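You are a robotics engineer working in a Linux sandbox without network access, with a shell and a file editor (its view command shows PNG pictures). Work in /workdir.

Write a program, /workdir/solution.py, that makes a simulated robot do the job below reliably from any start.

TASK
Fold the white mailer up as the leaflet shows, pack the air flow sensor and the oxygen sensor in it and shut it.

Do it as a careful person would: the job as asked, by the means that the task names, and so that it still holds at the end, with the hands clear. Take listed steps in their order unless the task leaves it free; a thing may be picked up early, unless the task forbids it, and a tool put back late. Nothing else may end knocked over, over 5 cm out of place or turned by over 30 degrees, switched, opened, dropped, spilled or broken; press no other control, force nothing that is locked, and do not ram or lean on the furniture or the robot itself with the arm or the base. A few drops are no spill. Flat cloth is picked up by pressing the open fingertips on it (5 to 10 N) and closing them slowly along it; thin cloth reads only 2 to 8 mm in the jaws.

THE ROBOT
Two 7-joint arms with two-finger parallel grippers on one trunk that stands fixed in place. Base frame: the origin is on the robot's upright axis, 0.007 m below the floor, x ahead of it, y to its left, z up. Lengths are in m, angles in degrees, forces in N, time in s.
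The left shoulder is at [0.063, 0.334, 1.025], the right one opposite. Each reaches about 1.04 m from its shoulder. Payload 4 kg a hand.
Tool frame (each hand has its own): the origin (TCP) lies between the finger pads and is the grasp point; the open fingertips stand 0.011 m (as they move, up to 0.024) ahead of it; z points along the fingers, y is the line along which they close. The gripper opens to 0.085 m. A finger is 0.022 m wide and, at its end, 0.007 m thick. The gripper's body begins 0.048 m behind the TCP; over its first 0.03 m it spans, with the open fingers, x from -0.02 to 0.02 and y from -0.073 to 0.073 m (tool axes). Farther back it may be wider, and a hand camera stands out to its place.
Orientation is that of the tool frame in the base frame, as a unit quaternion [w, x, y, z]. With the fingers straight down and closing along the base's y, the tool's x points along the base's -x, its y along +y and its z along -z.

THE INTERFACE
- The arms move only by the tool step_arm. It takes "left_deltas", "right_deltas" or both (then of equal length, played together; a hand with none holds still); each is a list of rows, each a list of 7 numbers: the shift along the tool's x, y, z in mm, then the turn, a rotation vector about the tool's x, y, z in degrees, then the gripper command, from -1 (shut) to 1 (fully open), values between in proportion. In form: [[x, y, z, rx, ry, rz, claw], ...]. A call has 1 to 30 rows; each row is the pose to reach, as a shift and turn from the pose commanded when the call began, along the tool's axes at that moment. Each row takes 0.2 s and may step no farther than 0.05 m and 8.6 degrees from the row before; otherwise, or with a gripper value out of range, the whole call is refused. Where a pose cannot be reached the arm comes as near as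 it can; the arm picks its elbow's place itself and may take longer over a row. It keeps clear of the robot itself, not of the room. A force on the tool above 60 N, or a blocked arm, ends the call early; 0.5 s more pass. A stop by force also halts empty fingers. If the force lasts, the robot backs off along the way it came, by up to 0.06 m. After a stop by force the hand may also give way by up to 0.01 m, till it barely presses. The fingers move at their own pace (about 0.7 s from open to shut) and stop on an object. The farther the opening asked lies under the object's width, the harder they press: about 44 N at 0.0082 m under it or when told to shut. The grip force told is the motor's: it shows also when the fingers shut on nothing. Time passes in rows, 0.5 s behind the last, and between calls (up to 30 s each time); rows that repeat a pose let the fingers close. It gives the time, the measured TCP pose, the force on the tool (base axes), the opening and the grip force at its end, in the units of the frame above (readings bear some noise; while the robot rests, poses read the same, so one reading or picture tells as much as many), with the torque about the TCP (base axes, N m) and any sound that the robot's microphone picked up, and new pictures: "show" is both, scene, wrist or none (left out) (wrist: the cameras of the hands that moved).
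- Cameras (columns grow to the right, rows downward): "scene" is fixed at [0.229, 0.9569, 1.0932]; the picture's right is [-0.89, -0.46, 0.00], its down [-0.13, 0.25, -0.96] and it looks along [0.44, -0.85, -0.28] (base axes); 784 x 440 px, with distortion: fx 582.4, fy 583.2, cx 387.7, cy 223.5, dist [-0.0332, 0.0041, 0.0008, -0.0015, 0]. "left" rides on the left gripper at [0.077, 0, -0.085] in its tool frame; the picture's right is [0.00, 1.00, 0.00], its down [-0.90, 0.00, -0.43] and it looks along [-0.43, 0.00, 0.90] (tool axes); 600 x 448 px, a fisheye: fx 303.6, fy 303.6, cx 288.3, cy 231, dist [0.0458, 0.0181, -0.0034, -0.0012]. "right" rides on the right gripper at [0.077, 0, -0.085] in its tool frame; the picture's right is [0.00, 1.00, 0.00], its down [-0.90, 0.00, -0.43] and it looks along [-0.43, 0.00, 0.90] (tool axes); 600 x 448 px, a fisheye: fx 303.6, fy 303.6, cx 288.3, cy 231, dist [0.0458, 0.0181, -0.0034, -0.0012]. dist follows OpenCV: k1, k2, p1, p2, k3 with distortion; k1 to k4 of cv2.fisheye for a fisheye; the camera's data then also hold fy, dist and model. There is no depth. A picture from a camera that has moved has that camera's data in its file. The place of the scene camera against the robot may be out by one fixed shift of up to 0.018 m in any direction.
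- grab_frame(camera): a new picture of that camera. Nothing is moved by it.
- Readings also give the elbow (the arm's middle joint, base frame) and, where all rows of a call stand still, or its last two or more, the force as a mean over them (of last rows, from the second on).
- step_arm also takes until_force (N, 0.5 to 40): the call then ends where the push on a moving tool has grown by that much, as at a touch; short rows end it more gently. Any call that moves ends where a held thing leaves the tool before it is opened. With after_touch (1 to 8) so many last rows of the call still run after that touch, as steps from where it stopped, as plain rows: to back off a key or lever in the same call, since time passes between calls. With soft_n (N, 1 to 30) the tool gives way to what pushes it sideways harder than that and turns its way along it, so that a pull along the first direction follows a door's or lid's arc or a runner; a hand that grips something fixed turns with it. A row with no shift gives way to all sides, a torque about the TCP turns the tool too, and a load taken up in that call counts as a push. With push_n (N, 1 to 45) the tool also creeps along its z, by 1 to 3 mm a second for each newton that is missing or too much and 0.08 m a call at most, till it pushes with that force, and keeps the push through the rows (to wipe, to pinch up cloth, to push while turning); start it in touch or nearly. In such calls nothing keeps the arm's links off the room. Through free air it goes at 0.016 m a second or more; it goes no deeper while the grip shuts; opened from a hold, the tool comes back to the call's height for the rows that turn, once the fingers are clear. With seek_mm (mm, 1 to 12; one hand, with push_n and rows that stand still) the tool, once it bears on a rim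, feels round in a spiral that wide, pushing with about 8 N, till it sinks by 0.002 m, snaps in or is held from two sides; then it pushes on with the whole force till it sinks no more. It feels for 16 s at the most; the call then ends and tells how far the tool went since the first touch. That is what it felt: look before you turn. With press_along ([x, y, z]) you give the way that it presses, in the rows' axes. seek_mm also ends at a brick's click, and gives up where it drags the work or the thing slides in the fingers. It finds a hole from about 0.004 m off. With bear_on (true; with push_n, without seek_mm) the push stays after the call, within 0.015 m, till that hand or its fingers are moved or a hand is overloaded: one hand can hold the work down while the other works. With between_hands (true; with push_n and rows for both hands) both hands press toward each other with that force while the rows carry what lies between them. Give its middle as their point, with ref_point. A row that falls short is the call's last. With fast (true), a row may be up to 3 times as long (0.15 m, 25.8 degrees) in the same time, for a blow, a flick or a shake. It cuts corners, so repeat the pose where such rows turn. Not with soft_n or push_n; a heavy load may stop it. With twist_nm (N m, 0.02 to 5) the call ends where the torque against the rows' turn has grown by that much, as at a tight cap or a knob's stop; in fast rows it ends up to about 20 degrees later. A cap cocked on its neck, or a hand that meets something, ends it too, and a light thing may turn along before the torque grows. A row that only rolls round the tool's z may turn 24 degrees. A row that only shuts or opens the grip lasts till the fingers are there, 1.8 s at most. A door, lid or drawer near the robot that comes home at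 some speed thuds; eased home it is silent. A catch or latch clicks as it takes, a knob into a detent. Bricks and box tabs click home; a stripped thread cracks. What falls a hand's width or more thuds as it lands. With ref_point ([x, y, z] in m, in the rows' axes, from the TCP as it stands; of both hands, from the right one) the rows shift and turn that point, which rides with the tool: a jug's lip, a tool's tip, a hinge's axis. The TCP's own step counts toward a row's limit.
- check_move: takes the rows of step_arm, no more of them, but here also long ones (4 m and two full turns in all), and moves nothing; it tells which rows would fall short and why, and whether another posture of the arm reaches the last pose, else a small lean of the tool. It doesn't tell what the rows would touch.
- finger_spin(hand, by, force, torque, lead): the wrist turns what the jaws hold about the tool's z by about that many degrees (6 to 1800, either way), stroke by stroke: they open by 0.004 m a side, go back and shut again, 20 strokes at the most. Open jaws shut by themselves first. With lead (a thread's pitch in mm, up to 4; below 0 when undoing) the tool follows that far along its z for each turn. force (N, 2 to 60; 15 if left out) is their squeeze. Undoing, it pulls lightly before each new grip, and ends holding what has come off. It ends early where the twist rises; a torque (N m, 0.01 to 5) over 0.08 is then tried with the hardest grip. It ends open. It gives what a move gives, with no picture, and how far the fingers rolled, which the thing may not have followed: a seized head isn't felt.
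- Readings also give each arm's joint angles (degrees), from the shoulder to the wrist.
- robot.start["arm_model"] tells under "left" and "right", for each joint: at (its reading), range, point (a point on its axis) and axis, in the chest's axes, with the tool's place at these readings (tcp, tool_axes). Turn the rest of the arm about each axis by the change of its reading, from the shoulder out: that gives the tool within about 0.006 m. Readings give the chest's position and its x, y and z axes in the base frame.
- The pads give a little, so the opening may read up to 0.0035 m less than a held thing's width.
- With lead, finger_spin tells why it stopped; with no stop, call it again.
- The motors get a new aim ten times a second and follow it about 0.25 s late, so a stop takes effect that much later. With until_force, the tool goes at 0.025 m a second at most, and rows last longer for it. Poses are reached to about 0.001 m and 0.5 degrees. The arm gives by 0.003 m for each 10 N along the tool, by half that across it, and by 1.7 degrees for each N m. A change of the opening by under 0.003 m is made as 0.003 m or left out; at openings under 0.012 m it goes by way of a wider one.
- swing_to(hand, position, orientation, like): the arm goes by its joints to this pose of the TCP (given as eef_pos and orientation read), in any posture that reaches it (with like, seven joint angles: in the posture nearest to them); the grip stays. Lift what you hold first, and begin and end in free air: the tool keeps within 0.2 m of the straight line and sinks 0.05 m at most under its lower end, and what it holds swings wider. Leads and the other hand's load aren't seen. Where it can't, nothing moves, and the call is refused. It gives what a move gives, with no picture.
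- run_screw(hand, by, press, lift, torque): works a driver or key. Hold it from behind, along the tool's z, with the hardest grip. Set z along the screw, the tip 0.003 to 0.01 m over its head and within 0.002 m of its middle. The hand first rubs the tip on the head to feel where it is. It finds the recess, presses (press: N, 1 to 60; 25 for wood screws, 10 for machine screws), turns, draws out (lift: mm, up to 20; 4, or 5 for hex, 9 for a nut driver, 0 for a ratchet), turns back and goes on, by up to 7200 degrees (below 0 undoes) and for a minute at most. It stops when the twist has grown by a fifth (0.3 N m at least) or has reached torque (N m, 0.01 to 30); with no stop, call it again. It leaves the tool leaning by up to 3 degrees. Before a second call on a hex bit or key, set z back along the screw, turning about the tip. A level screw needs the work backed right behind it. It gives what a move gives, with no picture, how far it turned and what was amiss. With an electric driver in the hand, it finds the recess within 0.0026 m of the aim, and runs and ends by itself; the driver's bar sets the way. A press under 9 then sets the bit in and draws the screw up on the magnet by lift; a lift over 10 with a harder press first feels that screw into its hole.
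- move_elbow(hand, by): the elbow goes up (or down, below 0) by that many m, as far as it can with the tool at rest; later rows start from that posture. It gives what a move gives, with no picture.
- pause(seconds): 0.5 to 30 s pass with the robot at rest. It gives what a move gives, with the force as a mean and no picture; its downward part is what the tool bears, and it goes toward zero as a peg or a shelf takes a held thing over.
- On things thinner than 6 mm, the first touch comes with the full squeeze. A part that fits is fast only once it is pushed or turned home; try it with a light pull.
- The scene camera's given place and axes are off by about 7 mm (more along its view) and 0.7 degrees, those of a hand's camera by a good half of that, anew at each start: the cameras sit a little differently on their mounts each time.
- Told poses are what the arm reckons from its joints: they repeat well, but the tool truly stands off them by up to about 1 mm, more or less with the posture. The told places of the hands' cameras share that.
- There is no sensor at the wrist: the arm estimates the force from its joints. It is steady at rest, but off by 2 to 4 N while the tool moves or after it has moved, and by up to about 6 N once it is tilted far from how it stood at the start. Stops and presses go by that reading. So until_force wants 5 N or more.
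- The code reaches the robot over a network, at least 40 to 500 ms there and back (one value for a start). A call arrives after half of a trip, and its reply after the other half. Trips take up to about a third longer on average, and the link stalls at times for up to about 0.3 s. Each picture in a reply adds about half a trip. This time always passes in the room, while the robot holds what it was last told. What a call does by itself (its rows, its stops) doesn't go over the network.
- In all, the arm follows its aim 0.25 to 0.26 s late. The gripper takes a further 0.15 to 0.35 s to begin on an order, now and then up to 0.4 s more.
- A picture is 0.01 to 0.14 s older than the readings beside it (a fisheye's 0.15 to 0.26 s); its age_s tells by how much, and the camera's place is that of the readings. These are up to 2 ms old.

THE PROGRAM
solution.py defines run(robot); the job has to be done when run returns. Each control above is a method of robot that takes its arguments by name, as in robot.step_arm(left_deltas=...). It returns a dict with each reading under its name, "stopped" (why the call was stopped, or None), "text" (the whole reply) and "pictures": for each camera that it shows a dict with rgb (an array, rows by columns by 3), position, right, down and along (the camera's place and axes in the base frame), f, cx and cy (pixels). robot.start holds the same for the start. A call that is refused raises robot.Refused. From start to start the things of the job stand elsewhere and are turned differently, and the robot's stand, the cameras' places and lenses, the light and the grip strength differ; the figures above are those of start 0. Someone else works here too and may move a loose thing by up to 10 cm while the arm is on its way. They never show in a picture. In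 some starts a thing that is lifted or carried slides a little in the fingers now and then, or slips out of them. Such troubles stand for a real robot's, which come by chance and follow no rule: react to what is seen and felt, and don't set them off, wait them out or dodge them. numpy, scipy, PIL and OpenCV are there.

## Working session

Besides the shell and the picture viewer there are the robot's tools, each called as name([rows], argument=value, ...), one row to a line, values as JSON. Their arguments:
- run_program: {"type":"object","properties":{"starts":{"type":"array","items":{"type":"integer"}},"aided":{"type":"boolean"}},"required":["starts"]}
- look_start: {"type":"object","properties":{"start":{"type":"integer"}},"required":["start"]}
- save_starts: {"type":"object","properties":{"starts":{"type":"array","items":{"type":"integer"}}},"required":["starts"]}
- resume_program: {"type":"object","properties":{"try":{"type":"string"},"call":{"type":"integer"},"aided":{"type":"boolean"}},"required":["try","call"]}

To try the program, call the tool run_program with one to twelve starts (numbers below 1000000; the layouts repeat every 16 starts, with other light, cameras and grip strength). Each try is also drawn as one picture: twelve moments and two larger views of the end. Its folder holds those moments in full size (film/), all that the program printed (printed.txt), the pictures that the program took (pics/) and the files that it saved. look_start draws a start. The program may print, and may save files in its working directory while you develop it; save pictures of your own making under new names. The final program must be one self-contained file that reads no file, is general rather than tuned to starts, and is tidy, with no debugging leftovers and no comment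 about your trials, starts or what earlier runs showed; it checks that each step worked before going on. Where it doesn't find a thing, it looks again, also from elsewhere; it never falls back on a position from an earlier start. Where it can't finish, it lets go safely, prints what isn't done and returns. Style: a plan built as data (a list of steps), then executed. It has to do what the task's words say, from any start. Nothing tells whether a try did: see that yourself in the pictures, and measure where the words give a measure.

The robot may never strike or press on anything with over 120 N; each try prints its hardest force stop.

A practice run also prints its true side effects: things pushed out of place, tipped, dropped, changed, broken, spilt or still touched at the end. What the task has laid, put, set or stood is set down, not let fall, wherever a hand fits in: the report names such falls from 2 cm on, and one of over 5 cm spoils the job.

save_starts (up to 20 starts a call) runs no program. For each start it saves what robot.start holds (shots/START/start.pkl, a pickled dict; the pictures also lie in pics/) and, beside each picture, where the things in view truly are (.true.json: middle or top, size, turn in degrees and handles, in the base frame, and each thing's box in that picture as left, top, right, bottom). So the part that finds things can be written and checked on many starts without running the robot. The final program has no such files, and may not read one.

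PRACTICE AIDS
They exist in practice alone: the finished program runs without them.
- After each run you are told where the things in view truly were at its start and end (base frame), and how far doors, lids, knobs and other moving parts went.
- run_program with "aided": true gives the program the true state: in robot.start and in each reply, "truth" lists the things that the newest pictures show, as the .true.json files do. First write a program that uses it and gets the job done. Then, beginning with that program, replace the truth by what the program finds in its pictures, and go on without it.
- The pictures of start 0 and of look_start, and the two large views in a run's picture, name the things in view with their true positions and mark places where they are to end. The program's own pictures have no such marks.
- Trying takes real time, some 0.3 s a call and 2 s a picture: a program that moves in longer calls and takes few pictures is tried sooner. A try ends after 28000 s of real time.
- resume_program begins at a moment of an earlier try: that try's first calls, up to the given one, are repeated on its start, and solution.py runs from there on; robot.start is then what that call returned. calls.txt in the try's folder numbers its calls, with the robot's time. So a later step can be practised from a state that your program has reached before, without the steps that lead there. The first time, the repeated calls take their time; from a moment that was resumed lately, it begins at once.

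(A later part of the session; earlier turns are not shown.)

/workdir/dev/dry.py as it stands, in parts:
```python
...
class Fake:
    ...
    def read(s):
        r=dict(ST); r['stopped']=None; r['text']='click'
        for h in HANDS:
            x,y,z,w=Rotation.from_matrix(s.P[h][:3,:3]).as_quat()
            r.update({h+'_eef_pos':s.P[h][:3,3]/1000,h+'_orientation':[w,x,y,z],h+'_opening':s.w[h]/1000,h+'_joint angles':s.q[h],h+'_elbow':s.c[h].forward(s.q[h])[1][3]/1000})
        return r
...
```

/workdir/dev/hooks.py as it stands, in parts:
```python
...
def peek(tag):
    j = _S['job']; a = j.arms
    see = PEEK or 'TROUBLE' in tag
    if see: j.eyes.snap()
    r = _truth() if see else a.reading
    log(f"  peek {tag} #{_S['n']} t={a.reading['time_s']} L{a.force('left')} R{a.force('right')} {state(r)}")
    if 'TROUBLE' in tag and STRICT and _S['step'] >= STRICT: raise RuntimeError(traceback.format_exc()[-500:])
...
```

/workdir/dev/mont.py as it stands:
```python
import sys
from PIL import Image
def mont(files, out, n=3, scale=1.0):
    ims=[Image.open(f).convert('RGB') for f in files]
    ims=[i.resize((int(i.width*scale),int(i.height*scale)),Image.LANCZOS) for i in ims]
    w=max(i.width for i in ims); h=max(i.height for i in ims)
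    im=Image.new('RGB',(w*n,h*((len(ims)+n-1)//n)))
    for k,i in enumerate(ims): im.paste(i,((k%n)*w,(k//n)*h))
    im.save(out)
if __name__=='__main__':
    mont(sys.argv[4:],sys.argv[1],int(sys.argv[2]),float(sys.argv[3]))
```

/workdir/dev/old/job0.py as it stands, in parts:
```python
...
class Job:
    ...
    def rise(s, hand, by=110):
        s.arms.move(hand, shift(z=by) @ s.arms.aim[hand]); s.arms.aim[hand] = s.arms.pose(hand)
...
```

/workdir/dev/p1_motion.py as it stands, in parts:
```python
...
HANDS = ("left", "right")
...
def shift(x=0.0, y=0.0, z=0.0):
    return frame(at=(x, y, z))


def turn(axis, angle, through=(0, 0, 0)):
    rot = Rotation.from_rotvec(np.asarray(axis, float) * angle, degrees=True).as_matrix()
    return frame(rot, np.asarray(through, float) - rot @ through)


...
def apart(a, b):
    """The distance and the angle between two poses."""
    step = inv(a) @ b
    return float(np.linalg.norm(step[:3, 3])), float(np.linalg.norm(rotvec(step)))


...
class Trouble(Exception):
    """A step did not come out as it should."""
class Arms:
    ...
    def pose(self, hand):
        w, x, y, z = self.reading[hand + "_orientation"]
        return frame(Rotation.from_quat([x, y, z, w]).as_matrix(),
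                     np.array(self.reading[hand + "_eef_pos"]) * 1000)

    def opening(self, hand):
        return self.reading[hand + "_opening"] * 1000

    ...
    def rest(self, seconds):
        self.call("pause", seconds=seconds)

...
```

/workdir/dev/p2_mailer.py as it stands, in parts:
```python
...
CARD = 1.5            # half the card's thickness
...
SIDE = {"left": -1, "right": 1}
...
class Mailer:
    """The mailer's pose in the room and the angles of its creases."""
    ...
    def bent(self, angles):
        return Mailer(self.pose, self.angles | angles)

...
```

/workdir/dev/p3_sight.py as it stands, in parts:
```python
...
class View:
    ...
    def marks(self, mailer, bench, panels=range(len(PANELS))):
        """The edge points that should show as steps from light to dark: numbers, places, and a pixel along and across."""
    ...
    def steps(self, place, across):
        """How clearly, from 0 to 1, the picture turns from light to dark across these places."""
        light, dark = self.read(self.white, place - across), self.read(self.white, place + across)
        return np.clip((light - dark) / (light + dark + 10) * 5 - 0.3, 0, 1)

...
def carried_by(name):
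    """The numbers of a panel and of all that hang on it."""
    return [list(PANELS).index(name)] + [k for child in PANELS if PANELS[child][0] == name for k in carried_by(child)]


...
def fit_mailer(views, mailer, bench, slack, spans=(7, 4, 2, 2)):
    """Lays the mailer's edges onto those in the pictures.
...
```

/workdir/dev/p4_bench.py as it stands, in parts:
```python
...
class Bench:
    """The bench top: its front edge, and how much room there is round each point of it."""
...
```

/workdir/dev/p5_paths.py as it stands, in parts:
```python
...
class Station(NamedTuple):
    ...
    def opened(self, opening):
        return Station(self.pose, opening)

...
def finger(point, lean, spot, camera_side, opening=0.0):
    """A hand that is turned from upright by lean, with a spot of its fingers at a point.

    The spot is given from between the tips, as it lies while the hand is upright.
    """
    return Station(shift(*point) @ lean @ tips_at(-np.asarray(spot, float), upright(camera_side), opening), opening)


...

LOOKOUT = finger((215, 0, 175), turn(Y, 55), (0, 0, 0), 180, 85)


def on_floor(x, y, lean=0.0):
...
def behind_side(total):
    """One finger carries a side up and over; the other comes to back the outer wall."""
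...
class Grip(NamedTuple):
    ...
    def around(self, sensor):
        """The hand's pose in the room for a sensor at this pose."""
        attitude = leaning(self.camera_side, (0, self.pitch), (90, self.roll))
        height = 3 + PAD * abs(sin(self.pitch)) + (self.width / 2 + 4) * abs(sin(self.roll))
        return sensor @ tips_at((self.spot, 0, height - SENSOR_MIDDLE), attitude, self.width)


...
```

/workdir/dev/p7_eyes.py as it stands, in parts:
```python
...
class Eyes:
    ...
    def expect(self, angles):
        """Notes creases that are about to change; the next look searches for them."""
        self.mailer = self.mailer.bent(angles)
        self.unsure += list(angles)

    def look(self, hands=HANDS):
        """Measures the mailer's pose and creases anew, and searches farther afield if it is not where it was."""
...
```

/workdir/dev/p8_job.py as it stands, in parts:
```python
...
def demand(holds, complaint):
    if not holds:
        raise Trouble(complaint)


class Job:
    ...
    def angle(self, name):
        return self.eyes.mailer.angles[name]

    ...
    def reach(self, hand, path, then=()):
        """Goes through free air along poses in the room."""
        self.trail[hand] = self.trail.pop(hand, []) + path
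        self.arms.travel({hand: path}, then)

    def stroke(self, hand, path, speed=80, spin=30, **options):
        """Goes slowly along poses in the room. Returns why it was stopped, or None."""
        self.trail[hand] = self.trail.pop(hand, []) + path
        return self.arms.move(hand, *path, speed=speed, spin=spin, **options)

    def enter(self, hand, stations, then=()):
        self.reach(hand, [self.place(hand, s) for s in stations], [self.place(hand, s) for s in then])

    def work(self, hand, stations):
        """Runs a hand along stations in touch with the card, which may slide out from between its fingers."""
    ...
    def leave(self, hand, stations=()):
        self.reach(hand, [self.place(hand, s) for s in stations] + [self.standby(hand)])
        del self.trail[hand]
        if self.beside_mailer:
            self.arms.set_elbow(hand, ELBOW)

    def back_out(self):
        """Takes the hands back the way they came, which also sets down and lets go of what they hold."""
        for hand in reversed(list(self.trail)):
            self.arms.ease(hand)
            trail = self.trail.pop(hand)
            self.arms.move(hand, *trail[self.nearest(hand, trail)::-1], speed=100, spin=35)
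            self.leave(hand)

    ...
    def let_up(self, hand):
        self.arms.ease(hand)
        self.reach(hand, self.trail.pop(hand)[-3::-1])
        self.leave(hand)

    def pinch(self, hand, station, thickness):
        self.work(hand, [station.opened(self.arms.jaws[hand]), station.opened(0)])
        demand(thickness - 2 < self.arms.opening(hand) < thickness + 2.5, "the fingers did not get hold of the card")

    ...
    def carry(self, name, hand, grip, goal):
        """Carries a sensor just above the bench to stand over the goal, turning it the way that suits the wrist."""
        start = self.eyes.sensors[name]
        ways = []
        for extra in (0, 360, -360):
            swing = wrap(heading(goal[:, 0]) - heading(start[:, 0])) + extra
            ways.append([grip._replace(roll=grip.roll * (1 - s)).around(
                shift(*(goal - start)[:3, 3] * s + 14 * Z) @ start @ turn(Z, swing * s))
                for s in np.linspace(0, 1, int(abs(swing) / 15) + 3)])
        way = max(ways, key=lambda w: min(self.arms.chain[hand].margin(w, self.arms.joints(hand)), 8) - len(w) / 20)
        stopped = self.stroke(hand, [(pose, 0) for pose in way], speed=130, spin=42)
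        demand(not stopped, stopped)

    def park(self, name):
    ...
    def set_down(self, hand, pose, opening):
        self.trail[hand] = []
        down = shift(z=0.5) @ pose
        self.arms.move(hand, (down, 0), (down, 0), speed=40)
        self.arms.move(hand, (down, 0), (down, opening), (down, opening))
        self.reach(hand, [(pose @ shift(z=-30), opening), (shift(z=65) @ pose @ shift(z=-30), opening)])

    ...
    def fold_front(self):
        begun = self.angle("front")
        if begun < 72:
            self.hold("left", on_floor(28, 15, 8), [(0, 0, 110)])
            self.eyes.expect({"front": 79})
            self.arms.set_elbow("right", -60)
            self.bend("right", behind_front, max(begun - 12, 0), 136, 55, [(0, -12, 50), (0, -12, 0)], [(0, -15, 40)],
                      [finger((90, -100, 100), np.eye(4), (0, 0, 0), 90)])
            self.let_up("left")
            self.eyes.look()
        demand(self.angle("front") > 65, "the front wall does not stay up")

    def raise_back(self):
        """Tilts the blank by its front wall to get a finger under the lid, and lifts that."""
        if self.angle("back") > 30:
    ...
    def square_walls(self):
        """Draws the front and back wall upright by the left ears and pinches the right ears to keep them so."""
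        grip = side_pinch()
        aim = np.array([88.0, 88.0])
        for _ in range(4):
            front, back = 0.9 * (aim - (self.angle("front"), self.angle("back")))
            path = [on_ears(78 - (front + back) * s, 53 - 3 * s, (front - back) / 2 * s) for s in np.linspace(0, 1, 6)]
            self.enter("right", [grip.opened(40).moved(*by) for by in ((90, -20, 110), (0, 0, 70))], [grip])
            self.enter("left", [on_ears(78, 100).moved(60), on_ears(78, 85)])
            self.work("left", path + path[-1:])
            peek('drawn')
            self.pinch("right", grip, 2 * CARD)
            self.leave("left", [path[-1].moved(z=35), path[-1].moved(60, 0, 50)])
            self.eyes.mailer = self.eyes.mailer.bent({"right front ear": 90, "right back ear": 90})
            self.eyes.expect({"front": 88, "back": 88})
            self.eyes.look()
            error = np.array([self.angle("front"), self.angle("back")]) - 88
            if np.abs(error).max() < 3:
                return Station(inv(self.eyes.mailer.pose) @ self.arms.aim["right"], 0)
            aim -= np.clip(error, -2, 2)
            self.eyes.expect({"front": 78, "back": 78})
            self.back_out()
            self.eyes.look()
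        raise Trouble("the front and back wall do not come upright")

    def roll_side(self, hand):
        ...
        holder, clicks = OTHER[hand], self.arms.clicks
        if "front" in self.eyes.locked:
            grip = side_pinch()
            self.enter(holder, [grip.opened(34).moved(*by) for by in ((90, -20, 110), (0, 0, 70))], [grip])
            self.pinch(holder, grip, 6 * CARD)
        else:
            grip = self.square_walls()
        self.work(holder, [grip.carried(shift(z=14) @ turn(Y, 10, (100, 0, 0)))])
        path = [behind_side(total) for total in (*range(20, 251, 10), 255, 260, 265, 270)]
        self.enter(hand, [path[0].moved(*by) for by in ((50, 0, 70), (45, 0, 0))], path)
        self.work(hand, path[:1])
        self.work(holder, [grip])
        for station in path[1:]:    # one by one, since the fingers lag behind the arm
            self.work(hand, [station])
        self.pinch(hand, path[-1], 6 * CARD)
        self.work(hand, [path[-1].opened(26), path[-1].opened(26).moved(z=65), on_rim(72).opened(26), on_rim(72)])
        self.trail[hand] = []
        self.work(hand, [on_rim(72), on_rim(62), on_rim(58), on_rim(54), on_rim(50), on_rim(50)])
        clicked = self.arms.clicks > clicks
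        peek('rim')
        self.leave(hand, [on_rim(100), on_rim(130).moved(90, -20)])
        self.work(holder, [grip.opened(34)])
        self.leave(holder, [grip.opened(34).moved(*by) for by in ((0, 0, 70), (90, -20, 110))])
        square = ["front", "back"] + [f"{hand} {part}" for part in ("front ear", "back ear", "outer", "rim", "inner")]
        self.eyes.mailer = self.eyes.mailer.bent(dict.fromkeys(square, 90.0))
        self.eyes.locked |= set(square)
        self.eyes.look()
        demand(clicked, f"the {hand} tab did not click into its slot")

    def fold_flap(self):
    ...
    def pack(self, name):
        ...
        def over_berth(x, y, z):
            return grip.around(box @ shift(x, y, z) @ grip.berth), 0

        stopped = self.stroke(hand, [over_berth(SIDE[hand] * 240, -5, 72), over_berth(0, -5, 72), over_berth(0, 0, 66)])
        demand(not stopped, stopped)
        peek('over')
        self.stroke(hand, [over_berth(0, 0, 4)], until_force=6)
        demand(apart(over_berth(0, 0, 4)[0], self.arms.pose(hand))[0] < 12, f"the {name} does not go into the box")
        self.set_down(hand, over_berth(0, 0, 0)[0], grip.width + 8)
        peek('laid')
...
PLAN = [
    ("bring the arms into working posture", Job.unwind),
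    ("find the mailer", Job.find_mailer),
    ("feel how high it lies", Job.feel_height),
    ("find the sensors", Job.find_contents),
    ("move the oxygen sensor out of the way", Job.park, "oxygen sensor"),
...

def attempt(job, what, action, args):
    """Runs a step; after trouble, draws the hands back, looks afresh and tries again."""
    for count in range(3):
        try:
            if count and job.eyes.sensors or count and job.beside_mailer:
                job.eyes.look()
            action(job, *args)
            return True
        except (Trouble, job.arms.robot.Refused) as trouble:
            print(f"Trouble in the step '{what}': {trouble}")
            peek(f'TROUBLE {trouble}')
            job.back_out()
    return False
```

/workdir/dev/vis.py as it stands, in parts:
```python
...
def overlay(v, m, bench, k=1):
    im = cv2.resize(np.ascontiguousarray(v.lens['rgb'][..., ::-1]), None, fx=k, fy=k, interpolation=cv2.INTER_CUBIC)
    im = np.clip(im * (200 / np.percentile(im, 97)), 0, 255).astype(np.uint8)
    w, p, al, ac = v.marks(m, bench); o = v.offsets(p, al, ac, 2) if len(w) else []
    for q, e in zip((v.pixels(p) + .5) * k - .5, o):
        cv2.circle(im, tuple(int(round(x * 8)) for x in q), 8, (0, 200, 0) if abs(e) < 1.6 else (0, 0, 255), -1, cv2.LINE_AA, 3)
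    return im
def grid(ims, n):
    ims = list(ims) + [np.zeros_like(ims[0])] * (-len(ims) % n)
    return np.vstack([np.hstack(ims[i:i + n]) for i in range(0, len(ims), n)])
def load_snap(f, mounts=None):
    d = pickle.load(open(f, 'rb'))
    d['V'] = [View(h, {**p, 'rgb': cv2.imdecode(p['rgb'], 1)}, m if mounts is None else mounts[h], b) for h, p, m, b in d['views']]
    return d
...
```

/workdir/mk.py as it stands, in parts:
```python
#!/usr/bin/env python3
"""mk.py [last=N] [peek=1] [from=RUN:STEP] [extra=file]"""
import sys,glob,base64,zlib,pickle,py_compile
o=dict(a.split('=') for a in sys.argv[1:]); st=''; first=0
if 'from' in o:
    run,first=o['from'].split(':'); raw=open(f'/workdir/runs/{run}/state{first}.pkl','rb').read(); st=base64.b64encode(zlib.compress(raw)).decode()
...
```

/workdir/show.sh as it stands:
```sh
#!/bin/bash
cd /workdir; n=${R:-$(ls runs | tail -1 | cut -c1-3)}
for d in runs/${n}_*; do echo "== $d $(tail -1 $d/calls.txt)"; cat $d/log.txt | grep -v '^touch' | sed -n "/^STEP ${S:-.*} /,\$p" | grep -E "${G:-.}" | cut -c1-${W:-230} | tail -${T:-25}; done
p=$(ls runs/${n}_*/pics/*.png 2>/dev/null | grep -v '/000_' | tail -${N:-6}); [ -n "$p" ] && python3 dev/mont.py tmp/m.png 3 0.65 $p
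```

```bash
cd /workdir && cat runs/038*/log.txt
```

```text
    step_arm 567.0 stopped in row 1 (right hand): the held thing left the tool; the commanded pose is now the measured one
240 36 36.4 [90, 99, 48] [48.3 13.8 84.5  9.9] [ 1.4 -0.4  0.9] [-0.7  0.6  0.2] stopped in row 1 (right hand): the held thing left the tool; the commanded pose is now the measured one
250 29 28.3 [90, 99, 58] [56.5  9.7 84.8 10.3] [ 0.7 -1.9  3.4] [-0.3  0.  -0.9] None
255 25 25.5 [89, 98, 63] [59.3  9.1 84.8  8.6] [1.4 1.1 4.5] [ 0.   1.3 -0.2] None
260 20 20.7 [89, 83, 84] [64.  10.  84.7  8.6] [2.  1.3 6.4] [-1.3  1.3 -2.4] None
265 15 16.5 [89, 75, 97] [68.2 10.2 84.6  8.5] [-0.9  1.2  6.6] [ 0.   1.1 -0.4] None
270 10 16.0 [89, 74, 98] [68.6  9.9 84.6  8.7] [-0.6  1.9  4.4] [-0.9  1.4 -1.6] None
0 0 9.2 [90, 76, 104] [75.5  8.2 84.7  8. ] [1.5 0.7 2.5] [0.6 1.  2.9] None
```

```bash
cd /workdir && python3 - <<'E'
p='dev/p8_job.py'; s=open(p).read()
s=s.replace("""        for station in path[1:]:    # one by one, since the fingers lag behind the arm
            self.work(hand, [station])
        self.pinch(hand, path[-1], 6 * CARD)""","""        for stations in (path[1:], path[-5:], path[-5:]):
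            for station in stations:    # one by one, since the fingers lag behind the arm
                self.work(hand, [station])
            if self.arms.opening(hand) < 8 * CARD:
                break
        self.pinch(hand, path[-1], 6 * CARD)""")
s=s.replace("""        path = [behind_side(total) for total in (*range(20, 251, 10), 255, 260, 265, 270)]""","""        path = [behind_side(total) for total in (*range(20, 251, 10), 255, 260, 265)] + [behind_side(270).opened(0)]""")
s=s.replace("""                self.work(hand, [station])
            if self.arms.opening""","""                self.work(hand, [station])
            self.arms.rest(1)
            if self.arms.opening""")
open(p,'w').write(s)
E
./mk.py strict=6 peek=1 from=037_start11:14
```

```text
resume 037_start11 call 288 ['288', '527.2', 's', 'pause']
```

resume_program(try="037_start11", call=288, aided=true)

```text
start 11: the program ran to its end; ended at 825 s after 160 calls; force stops 0; side effects: none; picture: runs/039_start11/film.png
truly, at the start (base frame, m): white mailer middle [0.566, 0.042, 0.743], turned 68.0 degrees; air flow sensor middle [0.637, -0.221, 0.75], turned 104.0 degrees; white mailer inside top [0.562, 0.044, 0.744], turned 68.0 degrees; oxygen sensor middle [0.591, 0.412, 0.752], turned -102.0 degrees; white mailer right lid wing middle [0.454, 0.189, 0.743], turned to 0.0 degrees (shut 90.0, open 0.0); white mailer right back ear middle [0.532, 0.167, 0.743], turned to 0.0 degrees (shut 90.0, open 0.0); white mailer right wall top middle [0.621, 0.176, 0.743], turned to -0.0 degrees (shut 90.0, open 0.0); white mailer right inner wall middle [0.633, 0.205, 0.743], turned to -0.0 degrees (shut 90.0, open 0.0); white mailer right outer wall middle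 [0.609, 0.146, 0.743], turned to -0.0 degrees (shut 90.0, open 0.0); white mailer lid middle [0.418, 0.103, 0.743], turned to -0.0 degrees (shut 90.0, open 0.0); white mailer back wall middle [0.491, 0.073, 0.743], turned to -0.0 degrees (shut 90.0, open 0.0); white mailer tuck flap middle [0.349, 0.132, 0.743], turned to -0.0 degrees (shut 90.0, open 0.0); white mailer right front ear middle [0.678, 0.107, 0.743], turned to -0.0 degrees (shut 90.0, open 0.0); white mailer left lid wing middle [0.383, 0.017, 0.743], turned to 0.0 degrees (shut 90.0, open 0.0); white mailer left back ear middle [0.454, -0.022, 0.743], turned to 0.0 degrees (shut 90.0, open 0.0); white mailer front wall middle [0.64, 0.012, 0.743], turned to 0.0 degrees (shut 90.0, open 0.0)
truly, at the end (base frame, m): white mailer middle [0.551, -0.005, 0.743], turned -92.0 degrees; white mailer right wall top middle [0.549, -0.085, 0.8], turned to 94.1 degrees (shut 90.0, open 0.0); white mailer left wall top middle [0.553, 0.076, 0.8], turned to 93.2 degrees (shut 90.0, open 0.0); white mailer right outer wall middle [0.549, -0.088, 0.772], turned to 89.5 degrees (shut 90.0, open 0.0); white mailer left outer wall middle [0.553, 0.079, 0.772], turned to 89.5 degrees (shut 90.0, open 0.0); white mailer right inner wall middle [0.549, -0.081, 0.772], turned to 85.2 degrees (shut 90.0, open 0.0); white mailer right lid wing middle [0.55, -0.074, 0.777], turned to 98.0 degrees (shut 90.0, open 0.0); white mailer left inner wall middle [0.553, 0.072, 0.772], turned to 86.1 degrees (shut 90.0, open 0.0); white mailer left lid wing middle [0.554, 0.065, 0.777], turned to 96.8 degrees (shut 90.0, open 0.0); white mailer lid middle [0.551, -0.005, 0.798], turned to 91.5 degrees (shut 90.0, open 0.0); white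 mailer back wall middle [0.602, -0.006, 0.772], turned to 91.1 degrees (shut 90.0, open 0.0); white mailer front wall middle [0.499, -0.003, 0.771], turned to 89.3 degrees (shut 90.0, open 0.0)
truly, parts that move: white mailer right lid wing turns from 90 (shut) to 0 (open) degrees: 0 at the start, -1 to 164.4 on the way, 98 at the end; white mailer right back ear turns from 90 (shut) to 0 (open) degrees: 0 at the start, 0 to 90.6 on the way, 89.5 at the end; white mailer right wall top turns from 90 (shut) to 0 (open) degrees: -0 at the start, -0.2 to 99.6 on the way, 94.1 at the end; white mailer right inner wall turns from 90 (shut) to 0 (open) degrees: -0 at the start, -0 to 105 on the way, 85.2 at the end; white mailer right outer wall turns from 90 (shut) to 0 (open) degrees: -0 at the start, -0 to 90.4 on the way, 89.5 at the end; white mailer lid turns from 90 (shut) to 0 (open) degrees: -0 at the start, -1.7 to 91.5 on the way, 91.5 at the end; white mailer back wall turns from 90 (shut) to 0 (open) degrees: -0 at the start, -0 to 91.1 on the way, 91.1 at the end; white mailer tuck flap turns from 90 (shut) to 0 (open) degrees: -0 at the start, -0 to 113.6 on the way, 88 at the end
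Trouble in the step 'shut the lid': the lid is not shut
```

```bash
cd /workdir && T=50 N=12 ./show.sh
```

```text
== runs/039_start11 448 824.6 s grab_frame
STEP 14 roll the right side over its ears t=527.2
    step_arm 583.0 heard: click
  peek rim #1 t=584.1 L[-0.5  2.3 -3.4] R[-2.3 -2.1 18.6] box [554.1  -2.4 745.5] -90.7 t2 F=88 eLF=89 eRF=90 eLB=89 eRB=90 Lo=90 Lt=94 Li=86 Ro=90 Rt=94 Ri=85 wR=-1
  look 333/397 #2 box [552.7  -2.8 743. ] -90.7 err [0.4 0.2 0.3] 0.2 F=90? B=90? eLF=90 eLB=90 Lo=90 Lt=90(-3) Li=90(+4) eRF=90 eRB=90 Ro=90 Rt=90(-4) Ri=90(+5)
STEP 15 pack the oxygen sensor t=595.5
  sensors #3 oxy:0.65 air:0.00 oxy [591.5 410. ] -105 err [1.8 1.  0.5] -3
grip 17.6
  peek over #4 t=618.8 L[-0.9  0.2 -0.3] R[-0.4  2.3 -0.9] box [552.2  -3.1 742.6] -91.0 t0 F=89 B=89 eLF=89 eLB=89 Lo=90 Lt=93 Li=86 Rt=94 Ri=85
  peek laid #5 t=627.8 L[-1.7  0.8 -0.3] R[-0.3  2.4 -1.3] box [552.4  -3.1 742.6] -90.9 t0 F=89 B=89 eLF=89 eLB=89 Lo=90 Lt=93 Li=86 Rt=94 wR=-1
  look 332/398 #6 box [552.8  -2.7 743. ] -90.8 err [0.5 0.3 0.3] 0.2 F=90? B=90? eLF=90 eLB=90 Lo=90 Lt=90(-3) Li=90(+4) eRF=90 eRB=90 Ro=90 Rt=90(-4) Ri=90(+5)
STEP 16 pack the air flow sensor t=637.6
  sensors #7 air:0.76 air [ 695. -355.] 102 err [-1.4 -1.7  2.5] 1
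grip 24.1
  peek over #8 t=656.8 L[-1.3  1.8  1.2] R[ 3.8  0.4 -1.5] box [552.4  -3.  742.6] -91.0 t0 F=89 B=89 eRF=89 eRB=89 Lt=93 Li=86 Ro=90 Rt=94 Ri=85 wR=-1
  peek laid #9 t=665.1 L[-1.6  1.5  1. ] R[ 1.8  1.  -0.1] box [552.3  -3.  742.6] -90.9 t0 F=89 B=89 eRF=89 eRB=89 Lt=93 Ro=90 Rt=94 Ri=85 wR=-1
  look 329/396 #10 box [552.9  -2.8 743. ] -90.8 err [0.6 0.2 0.3] 0.1 F=90? B=90? eLF=90 eLB=90 Lo=90 Lt=90(-3) Li=90(+4) eRF=90 eRB=90 Ro=90 Rt=90(-4) Ri=90(+5)
STEP 17 bend the tuck flap t=670.5
  look 370/442 #11 box [552.1  -2.7 743. ] -91.3 err [0.8 0.3 0.3] -0.3 F=90? B=90? tuck=59? eLF=90 eLB=90 Lo=90 Lt=90(-3) Li=90(+4) eRF=90 eRB=90 Ro=90 Rt=90(-4) Ri=90(+5) wR=-3(-2)
STEP 18 fold the right wing in t=713.0
  peek bent #12 t=736.1 L[ 1.5  3.7 -2. ] R[-2.8 -0.9 -0.7] box [550.7  -4.  742.7] -91.0 t0 F=90 eLF=89 eLB=89 eRB=89 Lo=90 Lt=93 Li=86 Rt=94 Ri=85 lid=-2 wR=164 tuck=58
  look 388/480 #13 box [551.2  -3.6 743. ] -91.5 err [1.2 0.4 0.3] -0.1 F=90? B=90? tuck=59? eLF=90 eLB=90 Lo=90 Lt=90(-3) Li=90(+4) eRF=90 eRB=90 Ro=90 Rt=90(-4) Ri=90(+5) wR=98
STEP 19 fold the left wing in t=747.4
  peek bent #14 t=770.2 L[-2.4  4.8 -0.6] R[ 2.9 -0.4 -0.1] box [551.2  -5.2 742.7] -92.0 t0 F=90 eRF=89 eLB=89 eRB=89 Lt=93 Li=86 Ro=90 Rt=94 Ri=85 lid=-1 wL=162 tuck=58
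  look 414/521 #15 box [552.1  -4.  743. ] -91.7 err [1.1 0.8 0.3] -0.3 F=90? B=90? tuck=58? eLF=90 eLB=90 Lo=90 Lt=90(-3) Li=90(+4) wL=97 eRF=90 eRB=90 Ro=90 Rt=90(-4) Ri=90(+5) wR=99(+1)
STEP 20 shut the lid t=782.0
hold -0.8247114060146714
  peek 54 #16 t=802.0 L[-1.   1.1 25.6] R[-2.5  2.1  2.6] box [550.7  -4.7 742.6] -91.7 t0 F=90 eLF=89 eRF=89 eLB=90 Lo=90 Lt=93 Li=86 Rt=94 Ri=85 lid=54 wL=97 wR=98 tuck=113
  look 361/424 #17 box [551.7  -4.2 743. ] -91.8 err [0.7 0.5 0.3] -0.4 F=90? B=90? lid=85(-7) tuck=125? eLF=90 eLB=90 Lo=90 Lt=90(-3) Li=90(+4) wL=97 eRF=90 eRB=90 Ro=90 Rt=90(-4) Ri=90(+5) wR=99(+1)
  peek TROUBLE the lid is not shut #18 t=822.9 L[-1.3  2.3  0.8] R[-1.3  2.   0.5] box [551.   -4.7 742.7] -91.4 t0 eLF=89 eRF=89 eLB=89 eRB=90 Lo=90 Lt=93 Li=86 Ro=90 Rt=94 Ri=85 lid=92 wL=97 wR=98
FAILED demand:1116 <shut_lid:1570 <attempt:1627 "the lid is not shut")\n    ~~~~~~^^^^^^^^^^^^^^^^^^^^^^^^^^^^^^^^^^^^^^^^^^^^^^^\n  File "solution.py", line 1116, in demand\n    raise Trouble(complaint)\n<run_path>.Trouble: the l
[-50  71 -76  87  14  57  82] [-53  71 -77  92  15  53  79] [85.1, 85.1]
box [551.   -4.7 742.7] -91.4 t0 eLF=89 eRF=89 eLB=89 eRB=90 Lo=90 Lt=93 Li=86 Ro=90 Rt=94 Ri=85 lid=92 wL=97 wR=98
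```

View /workdir/tmp/m.png

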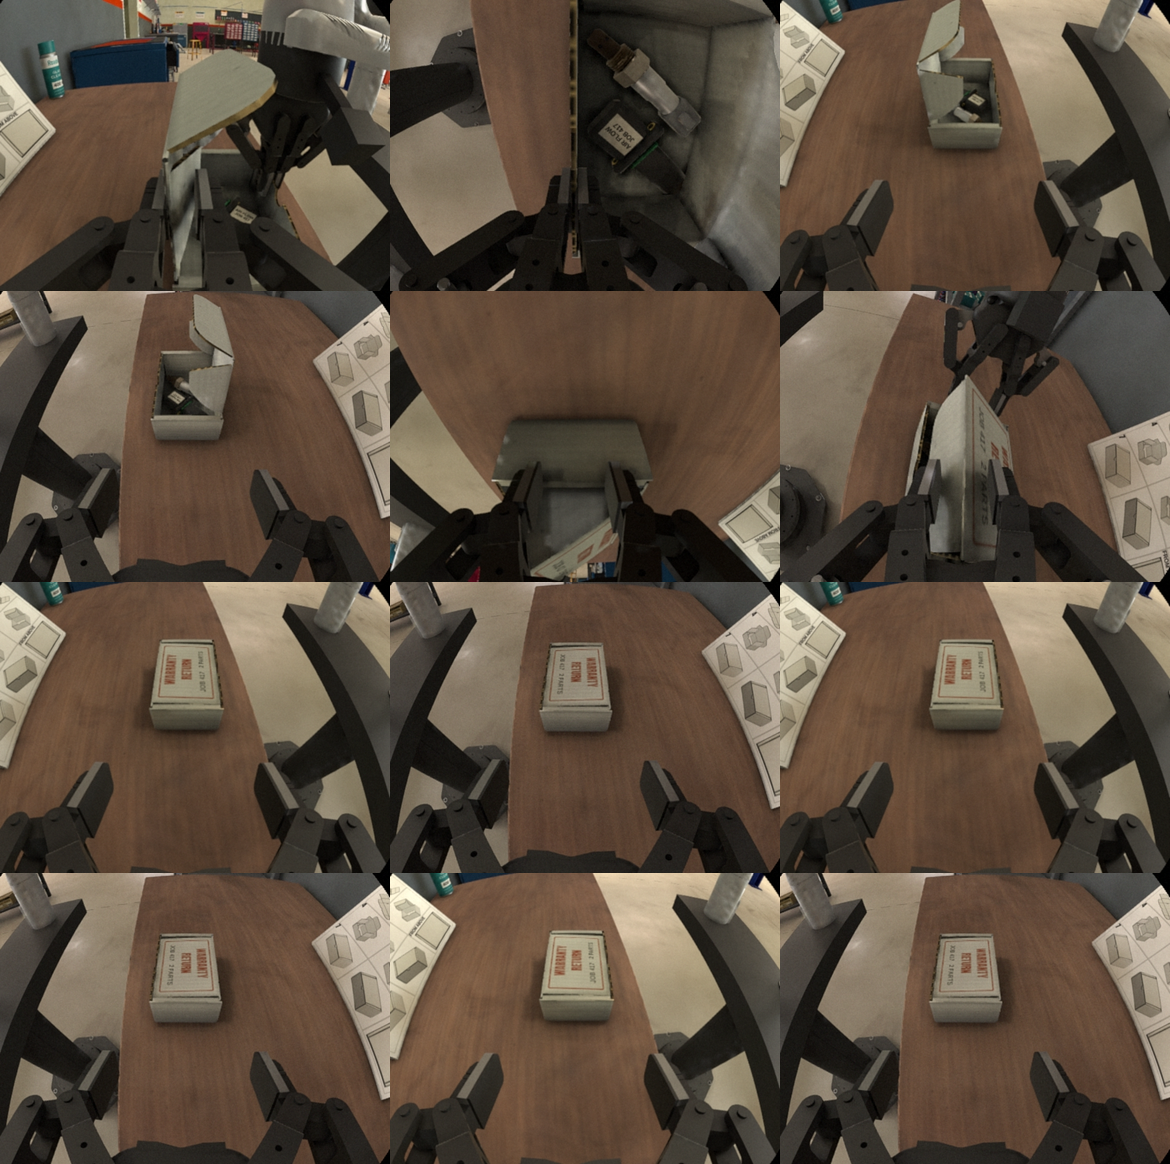

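View /workdir/tmp/leaf.png

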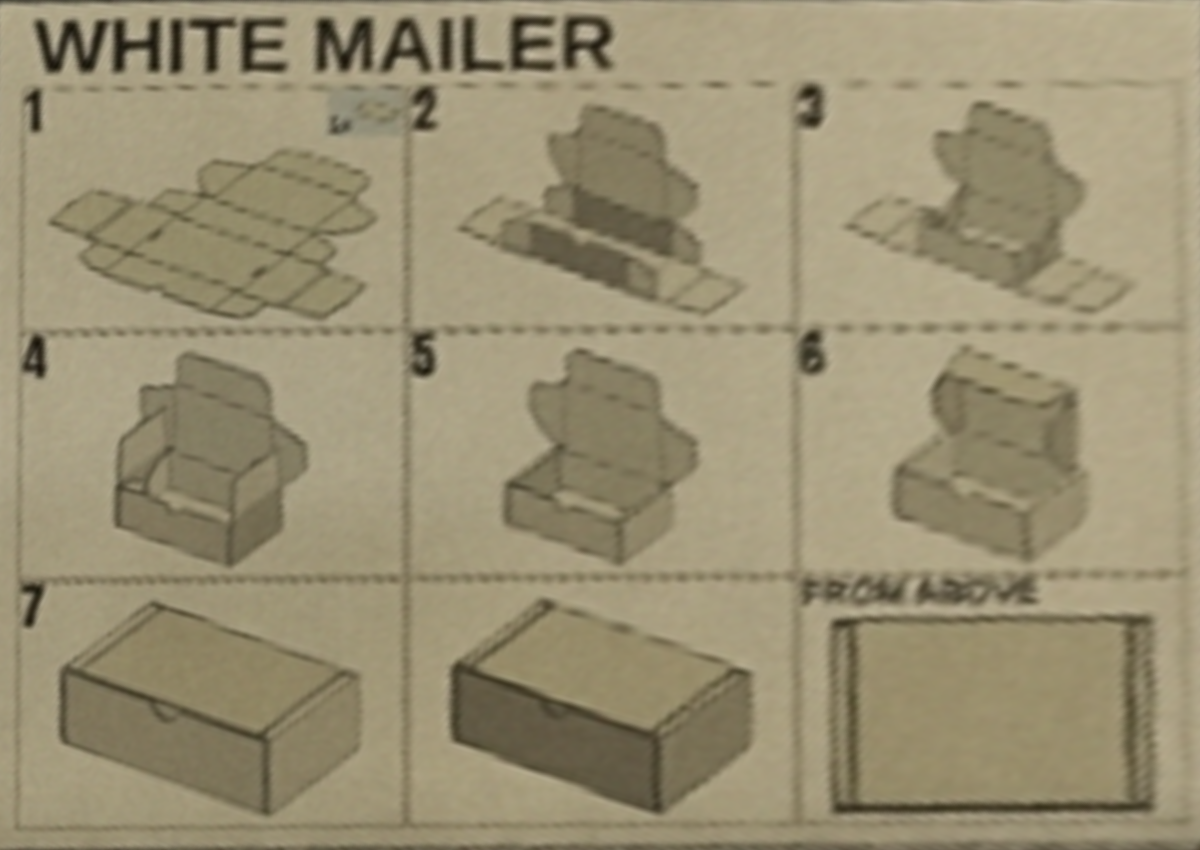

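```bash
cd /workdir && cat > tmp/t9.py <<'E'
import sys
exec(open('/workdir/dev/vis.py').read())
ims=[]
for f in sys.argv[1:]:
    d=load_snap(f); V=d['V']; b=Bench(d['edge']); m=Mailer(*d['mailer']).bent({'flap':90,'lid':90})
    m,t=fit_mailer(V,m,b,{'x':8,'y':8,'yaw':4},(9,6,3,2)); print(t.sum(1))
    for a in (70,75,80,83,86,88,90,92,94):
        tr_=m.bent({'lid':a}); tot=0;n=0
        for v in V:
            _,p,_,ac=v.marks(tr_,b,carried_by('lid')); tot+=(v.steps(p,1.8*ac)-0.35).sum(); n+=len(p)
        m2,t=fit_mailer(V,tr_,b,{'x':1,'y':1,'yaw':1},(2,))
        print(a,n,round(tot,1),t.sum(1), t.sum(1)[1]/t.sum(1)[0])
    ims+=[overlay(v,m,b,3)[200:800,550:1350] for v in V]
cv2.imwrite('tmp/m.png',grid(ims,2))
E
OMP_NUM_THREADS=1 python3 tmp/t9.py runs/039_start11/v017.pkl
```

```text
[371. 310.]
70 180 10.2 [380. 233.] 0.6131578947368421
75 170 43.3 [333. 226.] 0.6786786786786787
80 160 65.6 [323. 246.] 0.7616099071207431
83 155 73.6 [327. 258.] 0.7889908256880734
86 148 73.2 [381. 317.] 0.8320209973753281
88 130 68.0 [368. 306.] 0.8315217391304348
90 121 66.8 [371. 311.] 0.8382749326145552
92 116 63.7 [382. 303.] 0.7931937172774869
94 99 47.1 [373. 289.] 0.774798927613941
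```

View /workdir/tmp/m.png

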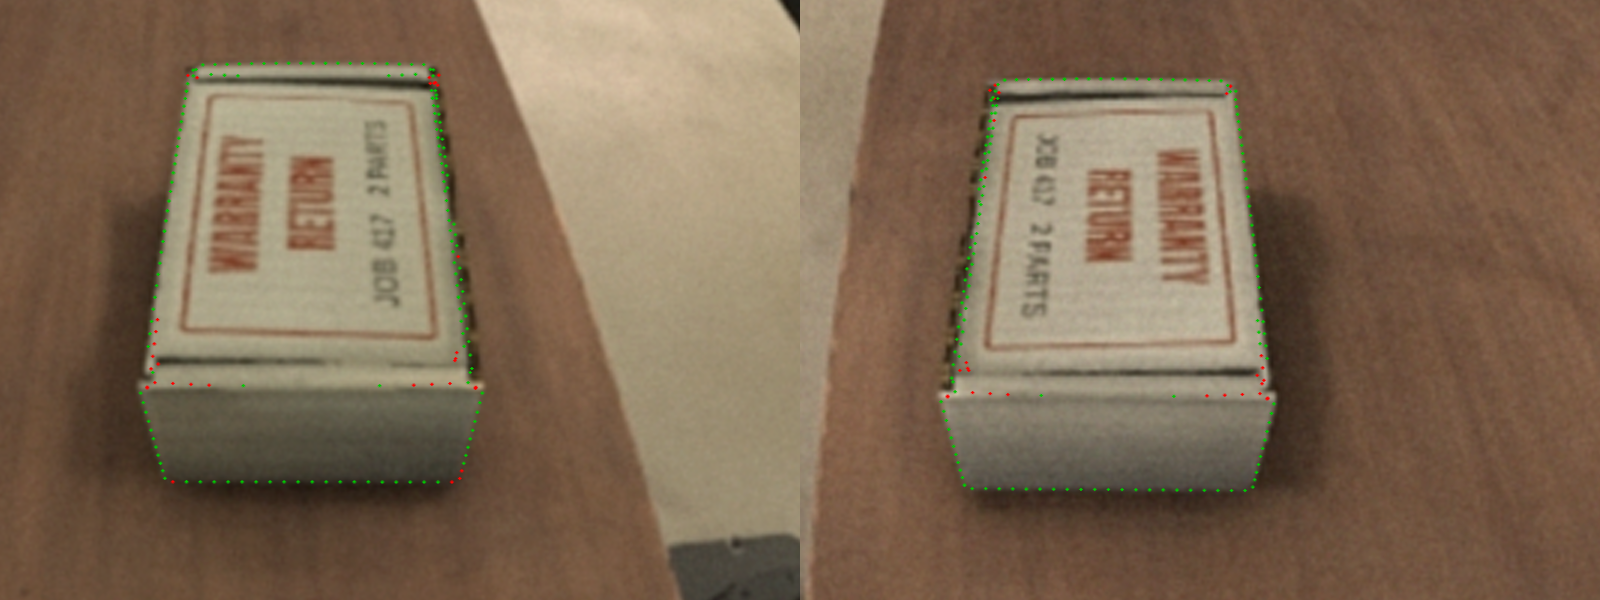

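```bash
cd /workdir && python3 - <<'E'
p='dev/p8_job.py'; s=open(p).read()
def rep(a,b):
    global s
    assert s.count(a)==1,(a,s.count(a)); s=s.replace(a,b)
rep("front, back = 0.9 * (aim - (self.angle(\"front\"), self.angle(\"back\")))","front, back = aim - (self.angle(\"front\"), self.angle(\"back\"))")
rep("""        self.let_up("left")
        self.eyes.look()
        demand(self.angle("lid") > 87, "the lid is not shut")""","""        self.let_up("left")
        for hand in HANDS:
            self.enter(hand, [LOW_LOOKOUT])
        self.eyes.look()
        self.back_out()
        demand(self.angle("lid") > 85 and self.angle("flap") > 78, "the lid is not shut")""")
rep("""        stopped = self.stroke(hand, [(pose, 0) for pose in way], speed=130, spin=42)
        demand(not stopped, stopped)
""","""        self.convey(name, hand, way, speed=130, spin=42)

    def convey(self, name, hand, poses, **options):
        \"\"\"Moves a held sensor along poses. If it slips out, the hand rises clear of it.\"\"\"
        stopped = self.stroke(hand, [(pose, 0) for pose in poses], **options)
        if self.arms.opening(hand) < 8 or "left the" in str(stopped):
            self.eyes.sensors[name][:2, 3] = self.arms.pose(hand)[:2, 3]
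            self.rise(hand, 80)
            raise Trouble(f"the {name} slipped out of the fingers")
        demand(not stopped or "until_force" in options, stopped)
""")
rep("""            self.trail[hand] = []
            self.reach(hand, [(shift(z=70) @ self.arms.aim[hand], 0)])
            self.leave(hand)""","""            self.rise(hand, 70)
            self.leave(hand)""")
rep("""    def back_out(self):""","""    def rise(self, hand, height):
        \"\"\"Lifts a hand straight up; from there it need not go back the way it came.\"\"\"
        self.trail[hand] = []
        self.reach(hand, [(shift(z=height) @ self.arms.aim[hand], self.arms.jaws[hand])])

    def back_out(self):""")
rep("""            return grip.around(box @ shift(x, y, z) @ grip.berth), 0

        stopped = self.stroke(hand, [over_berth(SIDE[hand] * 240, -5, 72), over_berth(0, -5, 72), over_berth(0, 0, 66)])
        demand(not stopped, stopped)
        peek('over')
        self.stroke(hand, [over_berth(0, 0, 4)], until_force=6)
        demand(apart(over_berth(0, 0, 4)[0], self.arms.pose(hand))[0] < 12, f"the {name} does not go into the box")
        self.set_down(hand, over_berth(0, 0, 0)[0], grip.width + 8)""","""            return grip.around(box @ shift(x, y, z) @ grip.berth)

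        self.convey(name, hand, [over_berth(SIDE[hand] * 240, -5, 72), over_berth(0, -5, 72), over_berth(0, 0, 66)])
        peek('over')
        self.convey(name, hand, [over_berth(0, 0, 4)], until_force=6)
        demand(apart(over_berth(0, 0, 4), self.arms.pose(hand))[0] < 12, f"the {name} does not go into the box")
        self.set_down(hand, over_berth(0, 0, 0), grip.width + 8)""")
rep("""        square = ["front", "back"] + [f"{hand} {part}" for part in ("front ear", "back ear", "outer", "rim", "inner")]
        self.eyes.mailer = self.eyes.mailer.bent(dict.fromkeys(square, 90.0))
        self.eyes.locked |= set(square)
        self.eyes.look()
        demand(clicked, f"the {hand} tab did not click into its slot")
""","""        demand(self.arms.clicks > clicks, f"the {hand} tab did not click into its slot")
        self.eyes.lock(["front", "back"] + [f"{hand} {part}" for part in ("front ear", "back ear", "outer", "rim", "inner")])
        self.eyes.look()
""")
rep("""        clicked = self.arms.clicks > clicks
""","")
rep("""        self.work(holder, [grip])
        for stations""","""        self.work(holder, [grip])
        self.eyes.expect({"front": 80, "back": 80, f"{hand} outer": 50, f"{hand} rim": 58, f"{hand} inner": 50})
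        for stations""")
i=s.index("def attempt(")
s=s[:i]+'''def attempt(job, what, action, args=()):
    """Runs a step; after trouble, draws the hands back, looks afresh and tries again."""
    for count in range(4):
        try:
            if count:
                job.back_out()
                if job.eyes.sensors or job.beside_mailer:
                    job.eyes.look()
            action(job, *args)
            return True
        except (Trouble, job.arms.robot.Refused) as trouble:
            print(f"Trouble in the step '{what}': {trouble}")
            peek(f'TROUBLE {trouble}')
    return False


def run(robot):
    job = Job(robot)
    for number, (what, action, *args) in enumerate(PLAN):
        if not attempt(job, what, action, args):
            attempt(job, "let go and draw the hands back", Job.back_out)
            print("Not done: " + "; ".join(step[0] for step in PLAN[number:]))
            return
    print("The mailer is folded, packed and shut.")
'''
open(p,'w').write(s)
p='dev/p7_eyes.py'; s=open(p).read()
rep("""        self.mailer = self.mailer.bent(angles)
        self.unsure += list(angles)
""","""        angles = {name: angle for name, angle in angles.items() if name not in self.locked}
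        self.mailer = self.mailer.bent(angles)
        self.unsure += list(angles)

    def lock(self, names):
        \"\"\"Notes creases that are held square from now on.\"\"\"
        self.mailer = self.mailer.bent(dict.fromkeys(names, 90.0))
        self.locked |= set(names)
        self.unsure = []
""")
open(p,'w').write(s)
p='dev/p5_paths.py'; s=open(p).read()
rep("""(0, 0, 0), 180, 85)
""","""(0, 0, 0), 180, 85)
LOW_LOOKOUT = finger((170, 0, 45), turn(Y, 76), (0, 0, 0), 180, 85)
""")
open(p,'w').write(s)
E
cat dev/dry.py | head -70; ./mk.py
```

```text
"""dry.py EDGE_X SLANT DY DYAW [clear] [first=N] [last=N] [all]: kinematic dry run"""
exec(open('/workdir/dev/vis.py').read())
ST=pickle.load(open('/workdir/shots/11/start.pkl','rb')); ST.pop('pictures')
log=peek=lambda *a:None
def demand(h,c): pass
Arms.bear=lambda s,h,f:None
def elbow_to(c,q,z):
    P=c.forward(q)[0]
    for _ in range(200):
        pose,pts,ax=c.forward(q); n=np.linalg.svd(np.vstack([np.cross(ax,pose[:3,3]-pts).T/300,ax.T]))[2][-1]
        if abs(pts[3,2]-z)<4: break
        n*=np.sign((c.forward(q+n*.1)[1][3,2]-pts[3,2])*(z-pts[3,2])); q2=c.solve(P,q+n*1.5)
        if q2 is None or np.abs(q2[:,None]-c.limits).min()<2: break
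        q=q2
    return q
class Fake:
    class Refused(Exception): pass
    def __init__(s):
        s.start=ST; a=Arms(FakeRobot(ST)); s.c=a.chain; s.q={h:a.joints(h) for h in HANDS}; s.P={h:a.pose(h) for h in HANDS}; s.w={h:85. for h in HANDS}; s.hook=lambda h:None; s.n=0
    def read(s):
        r=dict(ST); r['stopped']=None; r['text']='click'
        for h in HANDS:
            x,y,z,w=Rotation.from_matrix(s.P[h][:3,:3]).as_quat()
            r.update({h+'_eef_pos':s.P[h][:3,3]/1000,h+'_orientation':[w,x,y,z],h+'_opening':s.w[h]/1000,h+'_joint angles':s.q[h],h+'_elbow':s.c[h].forward(s.q[h])[1][3]/1000})
        return r
    def step_arm(s,**o):
        H=[h for h in HANDS if h+'_deltas' in o]; P0=dict(s.P)
        for rows in zip(*(o[h+'_deltas'] for h in H)):
            s.n+=1
            for h,row in zip(H,rows):
                P=P0[h]@shift(*row[:3])@turn(row[3:6],1); d,a=apart(P,s.P[h]); assert d<=50 and a<=8.6,(d,a)
                s.P[h]=P; s.w[h]=(row[6]+1)*42.5; q=s.c[h].solve(P,s.q[h]); s.bad=q is None
                if q is not None: s.q[h]=q
                s.hook(h)
        return s.read()
    def pause(s,seconds): s.n+=seconds*5; return s.read()
    def move_elbow(s,hand,by): s.q[hand]=elbow_to(s.c[hand],s.q[hand],s.c[hand].forward(s.q[hand])[1][3,2]+by*1000); s.n+=10; return s.read()
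    def swing_to(s,hand,position,orientation,like=None):
        w,x,y,z=orientation; P=frame(Rotation.from_quat([x,y,z,w]).as_matrix(),np.multiply(position,1000)); c=s.c[hand]; q=np.array(like,float)
        for p in sweep(c.forward(q)[0],P): q=c.solve(p,q)
        for _ in range(20): q=c.solve(P,q+0.2*(like-q))
        s.q[hand]=q; s.P[hand]=P; return s.read()
def dry(ex,slant,dy,dyaw,clr=False,first=7,last=99,every=False,sens=((680,-400,100),(600,420,-100))):
    f=Fake(); j=Job(f); e=j.eyes; e.bench=Bench(shift(ex,0,740)@turn(Z,slant)); e.mailer=Mailer(shift(0,dy)@j.at_edge()@turn(Z,dyaw))
    e.sensors={n:shift(x,y,751)@turn(Z,a) for n,(x,y,a) in zip(GRIPS,sens)}
    e.look=lambda *a,**k:[]; e.snap=lambda *a:[]; e.calibrate=lambda *a:True; j.spot_sensor=lambda n,h:e.sensors[n]
    if 'patch' in globals(): patch(j)
    j.unwind(); j.look_round(VIEWPOINTS[2]); actual=[dict(e.mailer.angles)]; rec={}
    def hook(h):
        fr=sys._getframe(); names=[]
        while fr: names.append(fr.f_code.co_name); fr=fr.f_back
        if 'work' in names: actual[0]=dict(e.mailer.angles)
        key=(h[0].upper(),'/'.join(n for n in names[::-1][3:] if n not in ('hook','step_arm','play','move','travel','reach','stroke')))
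        r=rec.setdefault(key,dict(m=999,s=999,bad=0,c={},g=(99,''))); q=f.q[h]
        m=np.abs(q[:,None]-f.c[h].limits).min(1)
        if m.min()<r['m']: r['m']=m.min(); r['j']=m.argmin()+1
        r['s']=min(r['s'],q[5]); r['bad']+=f.bad; r['q']=q
        if clr:
            g=hands_gap(f.P['left'],f.w['left'],f.P['right'],f.w['right'])
            if g!='far': r['g']=min(r['g'],(float(g.split(':')[1]),g))
            if 'work' not in names:
                import re
                for n,d in re.findall(r' ?([a-z /+-]+):(-?\d+)',clear(inv(e.mailer.pose)@f.P[h],f.w[h],actual[0],6)): r['c'][n]=min(r['c'].get(n,99),int(d))
    f.hook=hook; out=[]
    for k,(what,act,*args) in list(enumerate(PLAN))[7:last+1]:
        rec.clear(); c0=clr; clr=clr and k>=first; act(j,*args); clr=c0
        for (h,n),r in rec.items():
            if k>=first and (every or r['m']<8 or r['s']<15 or r['bad'] or r['c'] or r['g'][0]<15):
                out.append(f"{k} {act.__name__} {h} {n} j{r['j']}:{r['m']:.0f} j6>{r['s']:.0f} {'BAD '*bool(r['bad'])}{r['q'].astype(int).tolist()} {r['c'] or ''} {r['g'][1] if r['g'][0]<15 else ''}".replace(', ',','))
        if any(r['bad'] for r in rec.values()): break
```

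```bash
cd /workdir && sed -i "s/e.look=lambda \*a,\*\*k:\[\];/e.look=lambda *a,**k:[]; j.convey=lambda n,h,P,**o:j.stroke(h,[(p,20) for p in P]);/" dev/dry.py && OMP_NUM_THREADS=1 timeout 500 python3 dev/dry.py 410 5 0 0 clear first=20 all | tail -20
```

```text
20 shut_lid L hold/enter/call j4:52 j6>42 [8,42,-8,92,-20,42,-90]  
20 shut_lid L hold/call j4:52 j6>40 [8,44,-9,92,-20,39,-89] {'left front ear/pad-': -2,'left back ear/pad+': -2,'left outer/pad+': -10,'left rim/pad-': -2,'left inner/pad+': 1,'left rim/pad+': -1} 
20 shut_lid R enter/call j6:25 j6>49 [-51,100,-71,85,12,50,102]  
20 shut_lid R work/call j4:25 j6>-10 [-33,80,-65,106,13,18,82]  
20 shut_lid R leave/call j4:38 j6>21 [-51,69,-73,90,10,54,84]  
20 shut_lid L let_up/call j4:52 j6>45 [-6,35,-8,92,-18,52,-79]  
20 shut_lid L let_up/leave/call j4:52 j6>52 [-51,69,-73,90,10,54,84]  
20 shut_lid L enter/call j2:26 j6>50 [-51,100,-72,85,12,50,102]  
20 shut_lid R back_out/call j2:26 j6>51 [-51,100,-71,85,12,50,102]  
20 shut_lid R back_out/leave/call j2:34 j6>49 [-51,69,-73,90,10,54,84]  
20 shut_lid L back_out/call j2:26 j6>51 [-51,100,-72,85,12,50,102]  
20 shut_lid L back_out/leave/call j2:34 j6>50 [-51,69,-73,90,10,54,84]  
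end 369s [[-51, 69, -73, 90, 10, 54, 84], [-51, 69, -73, 90, 10, 54, 84]]
```

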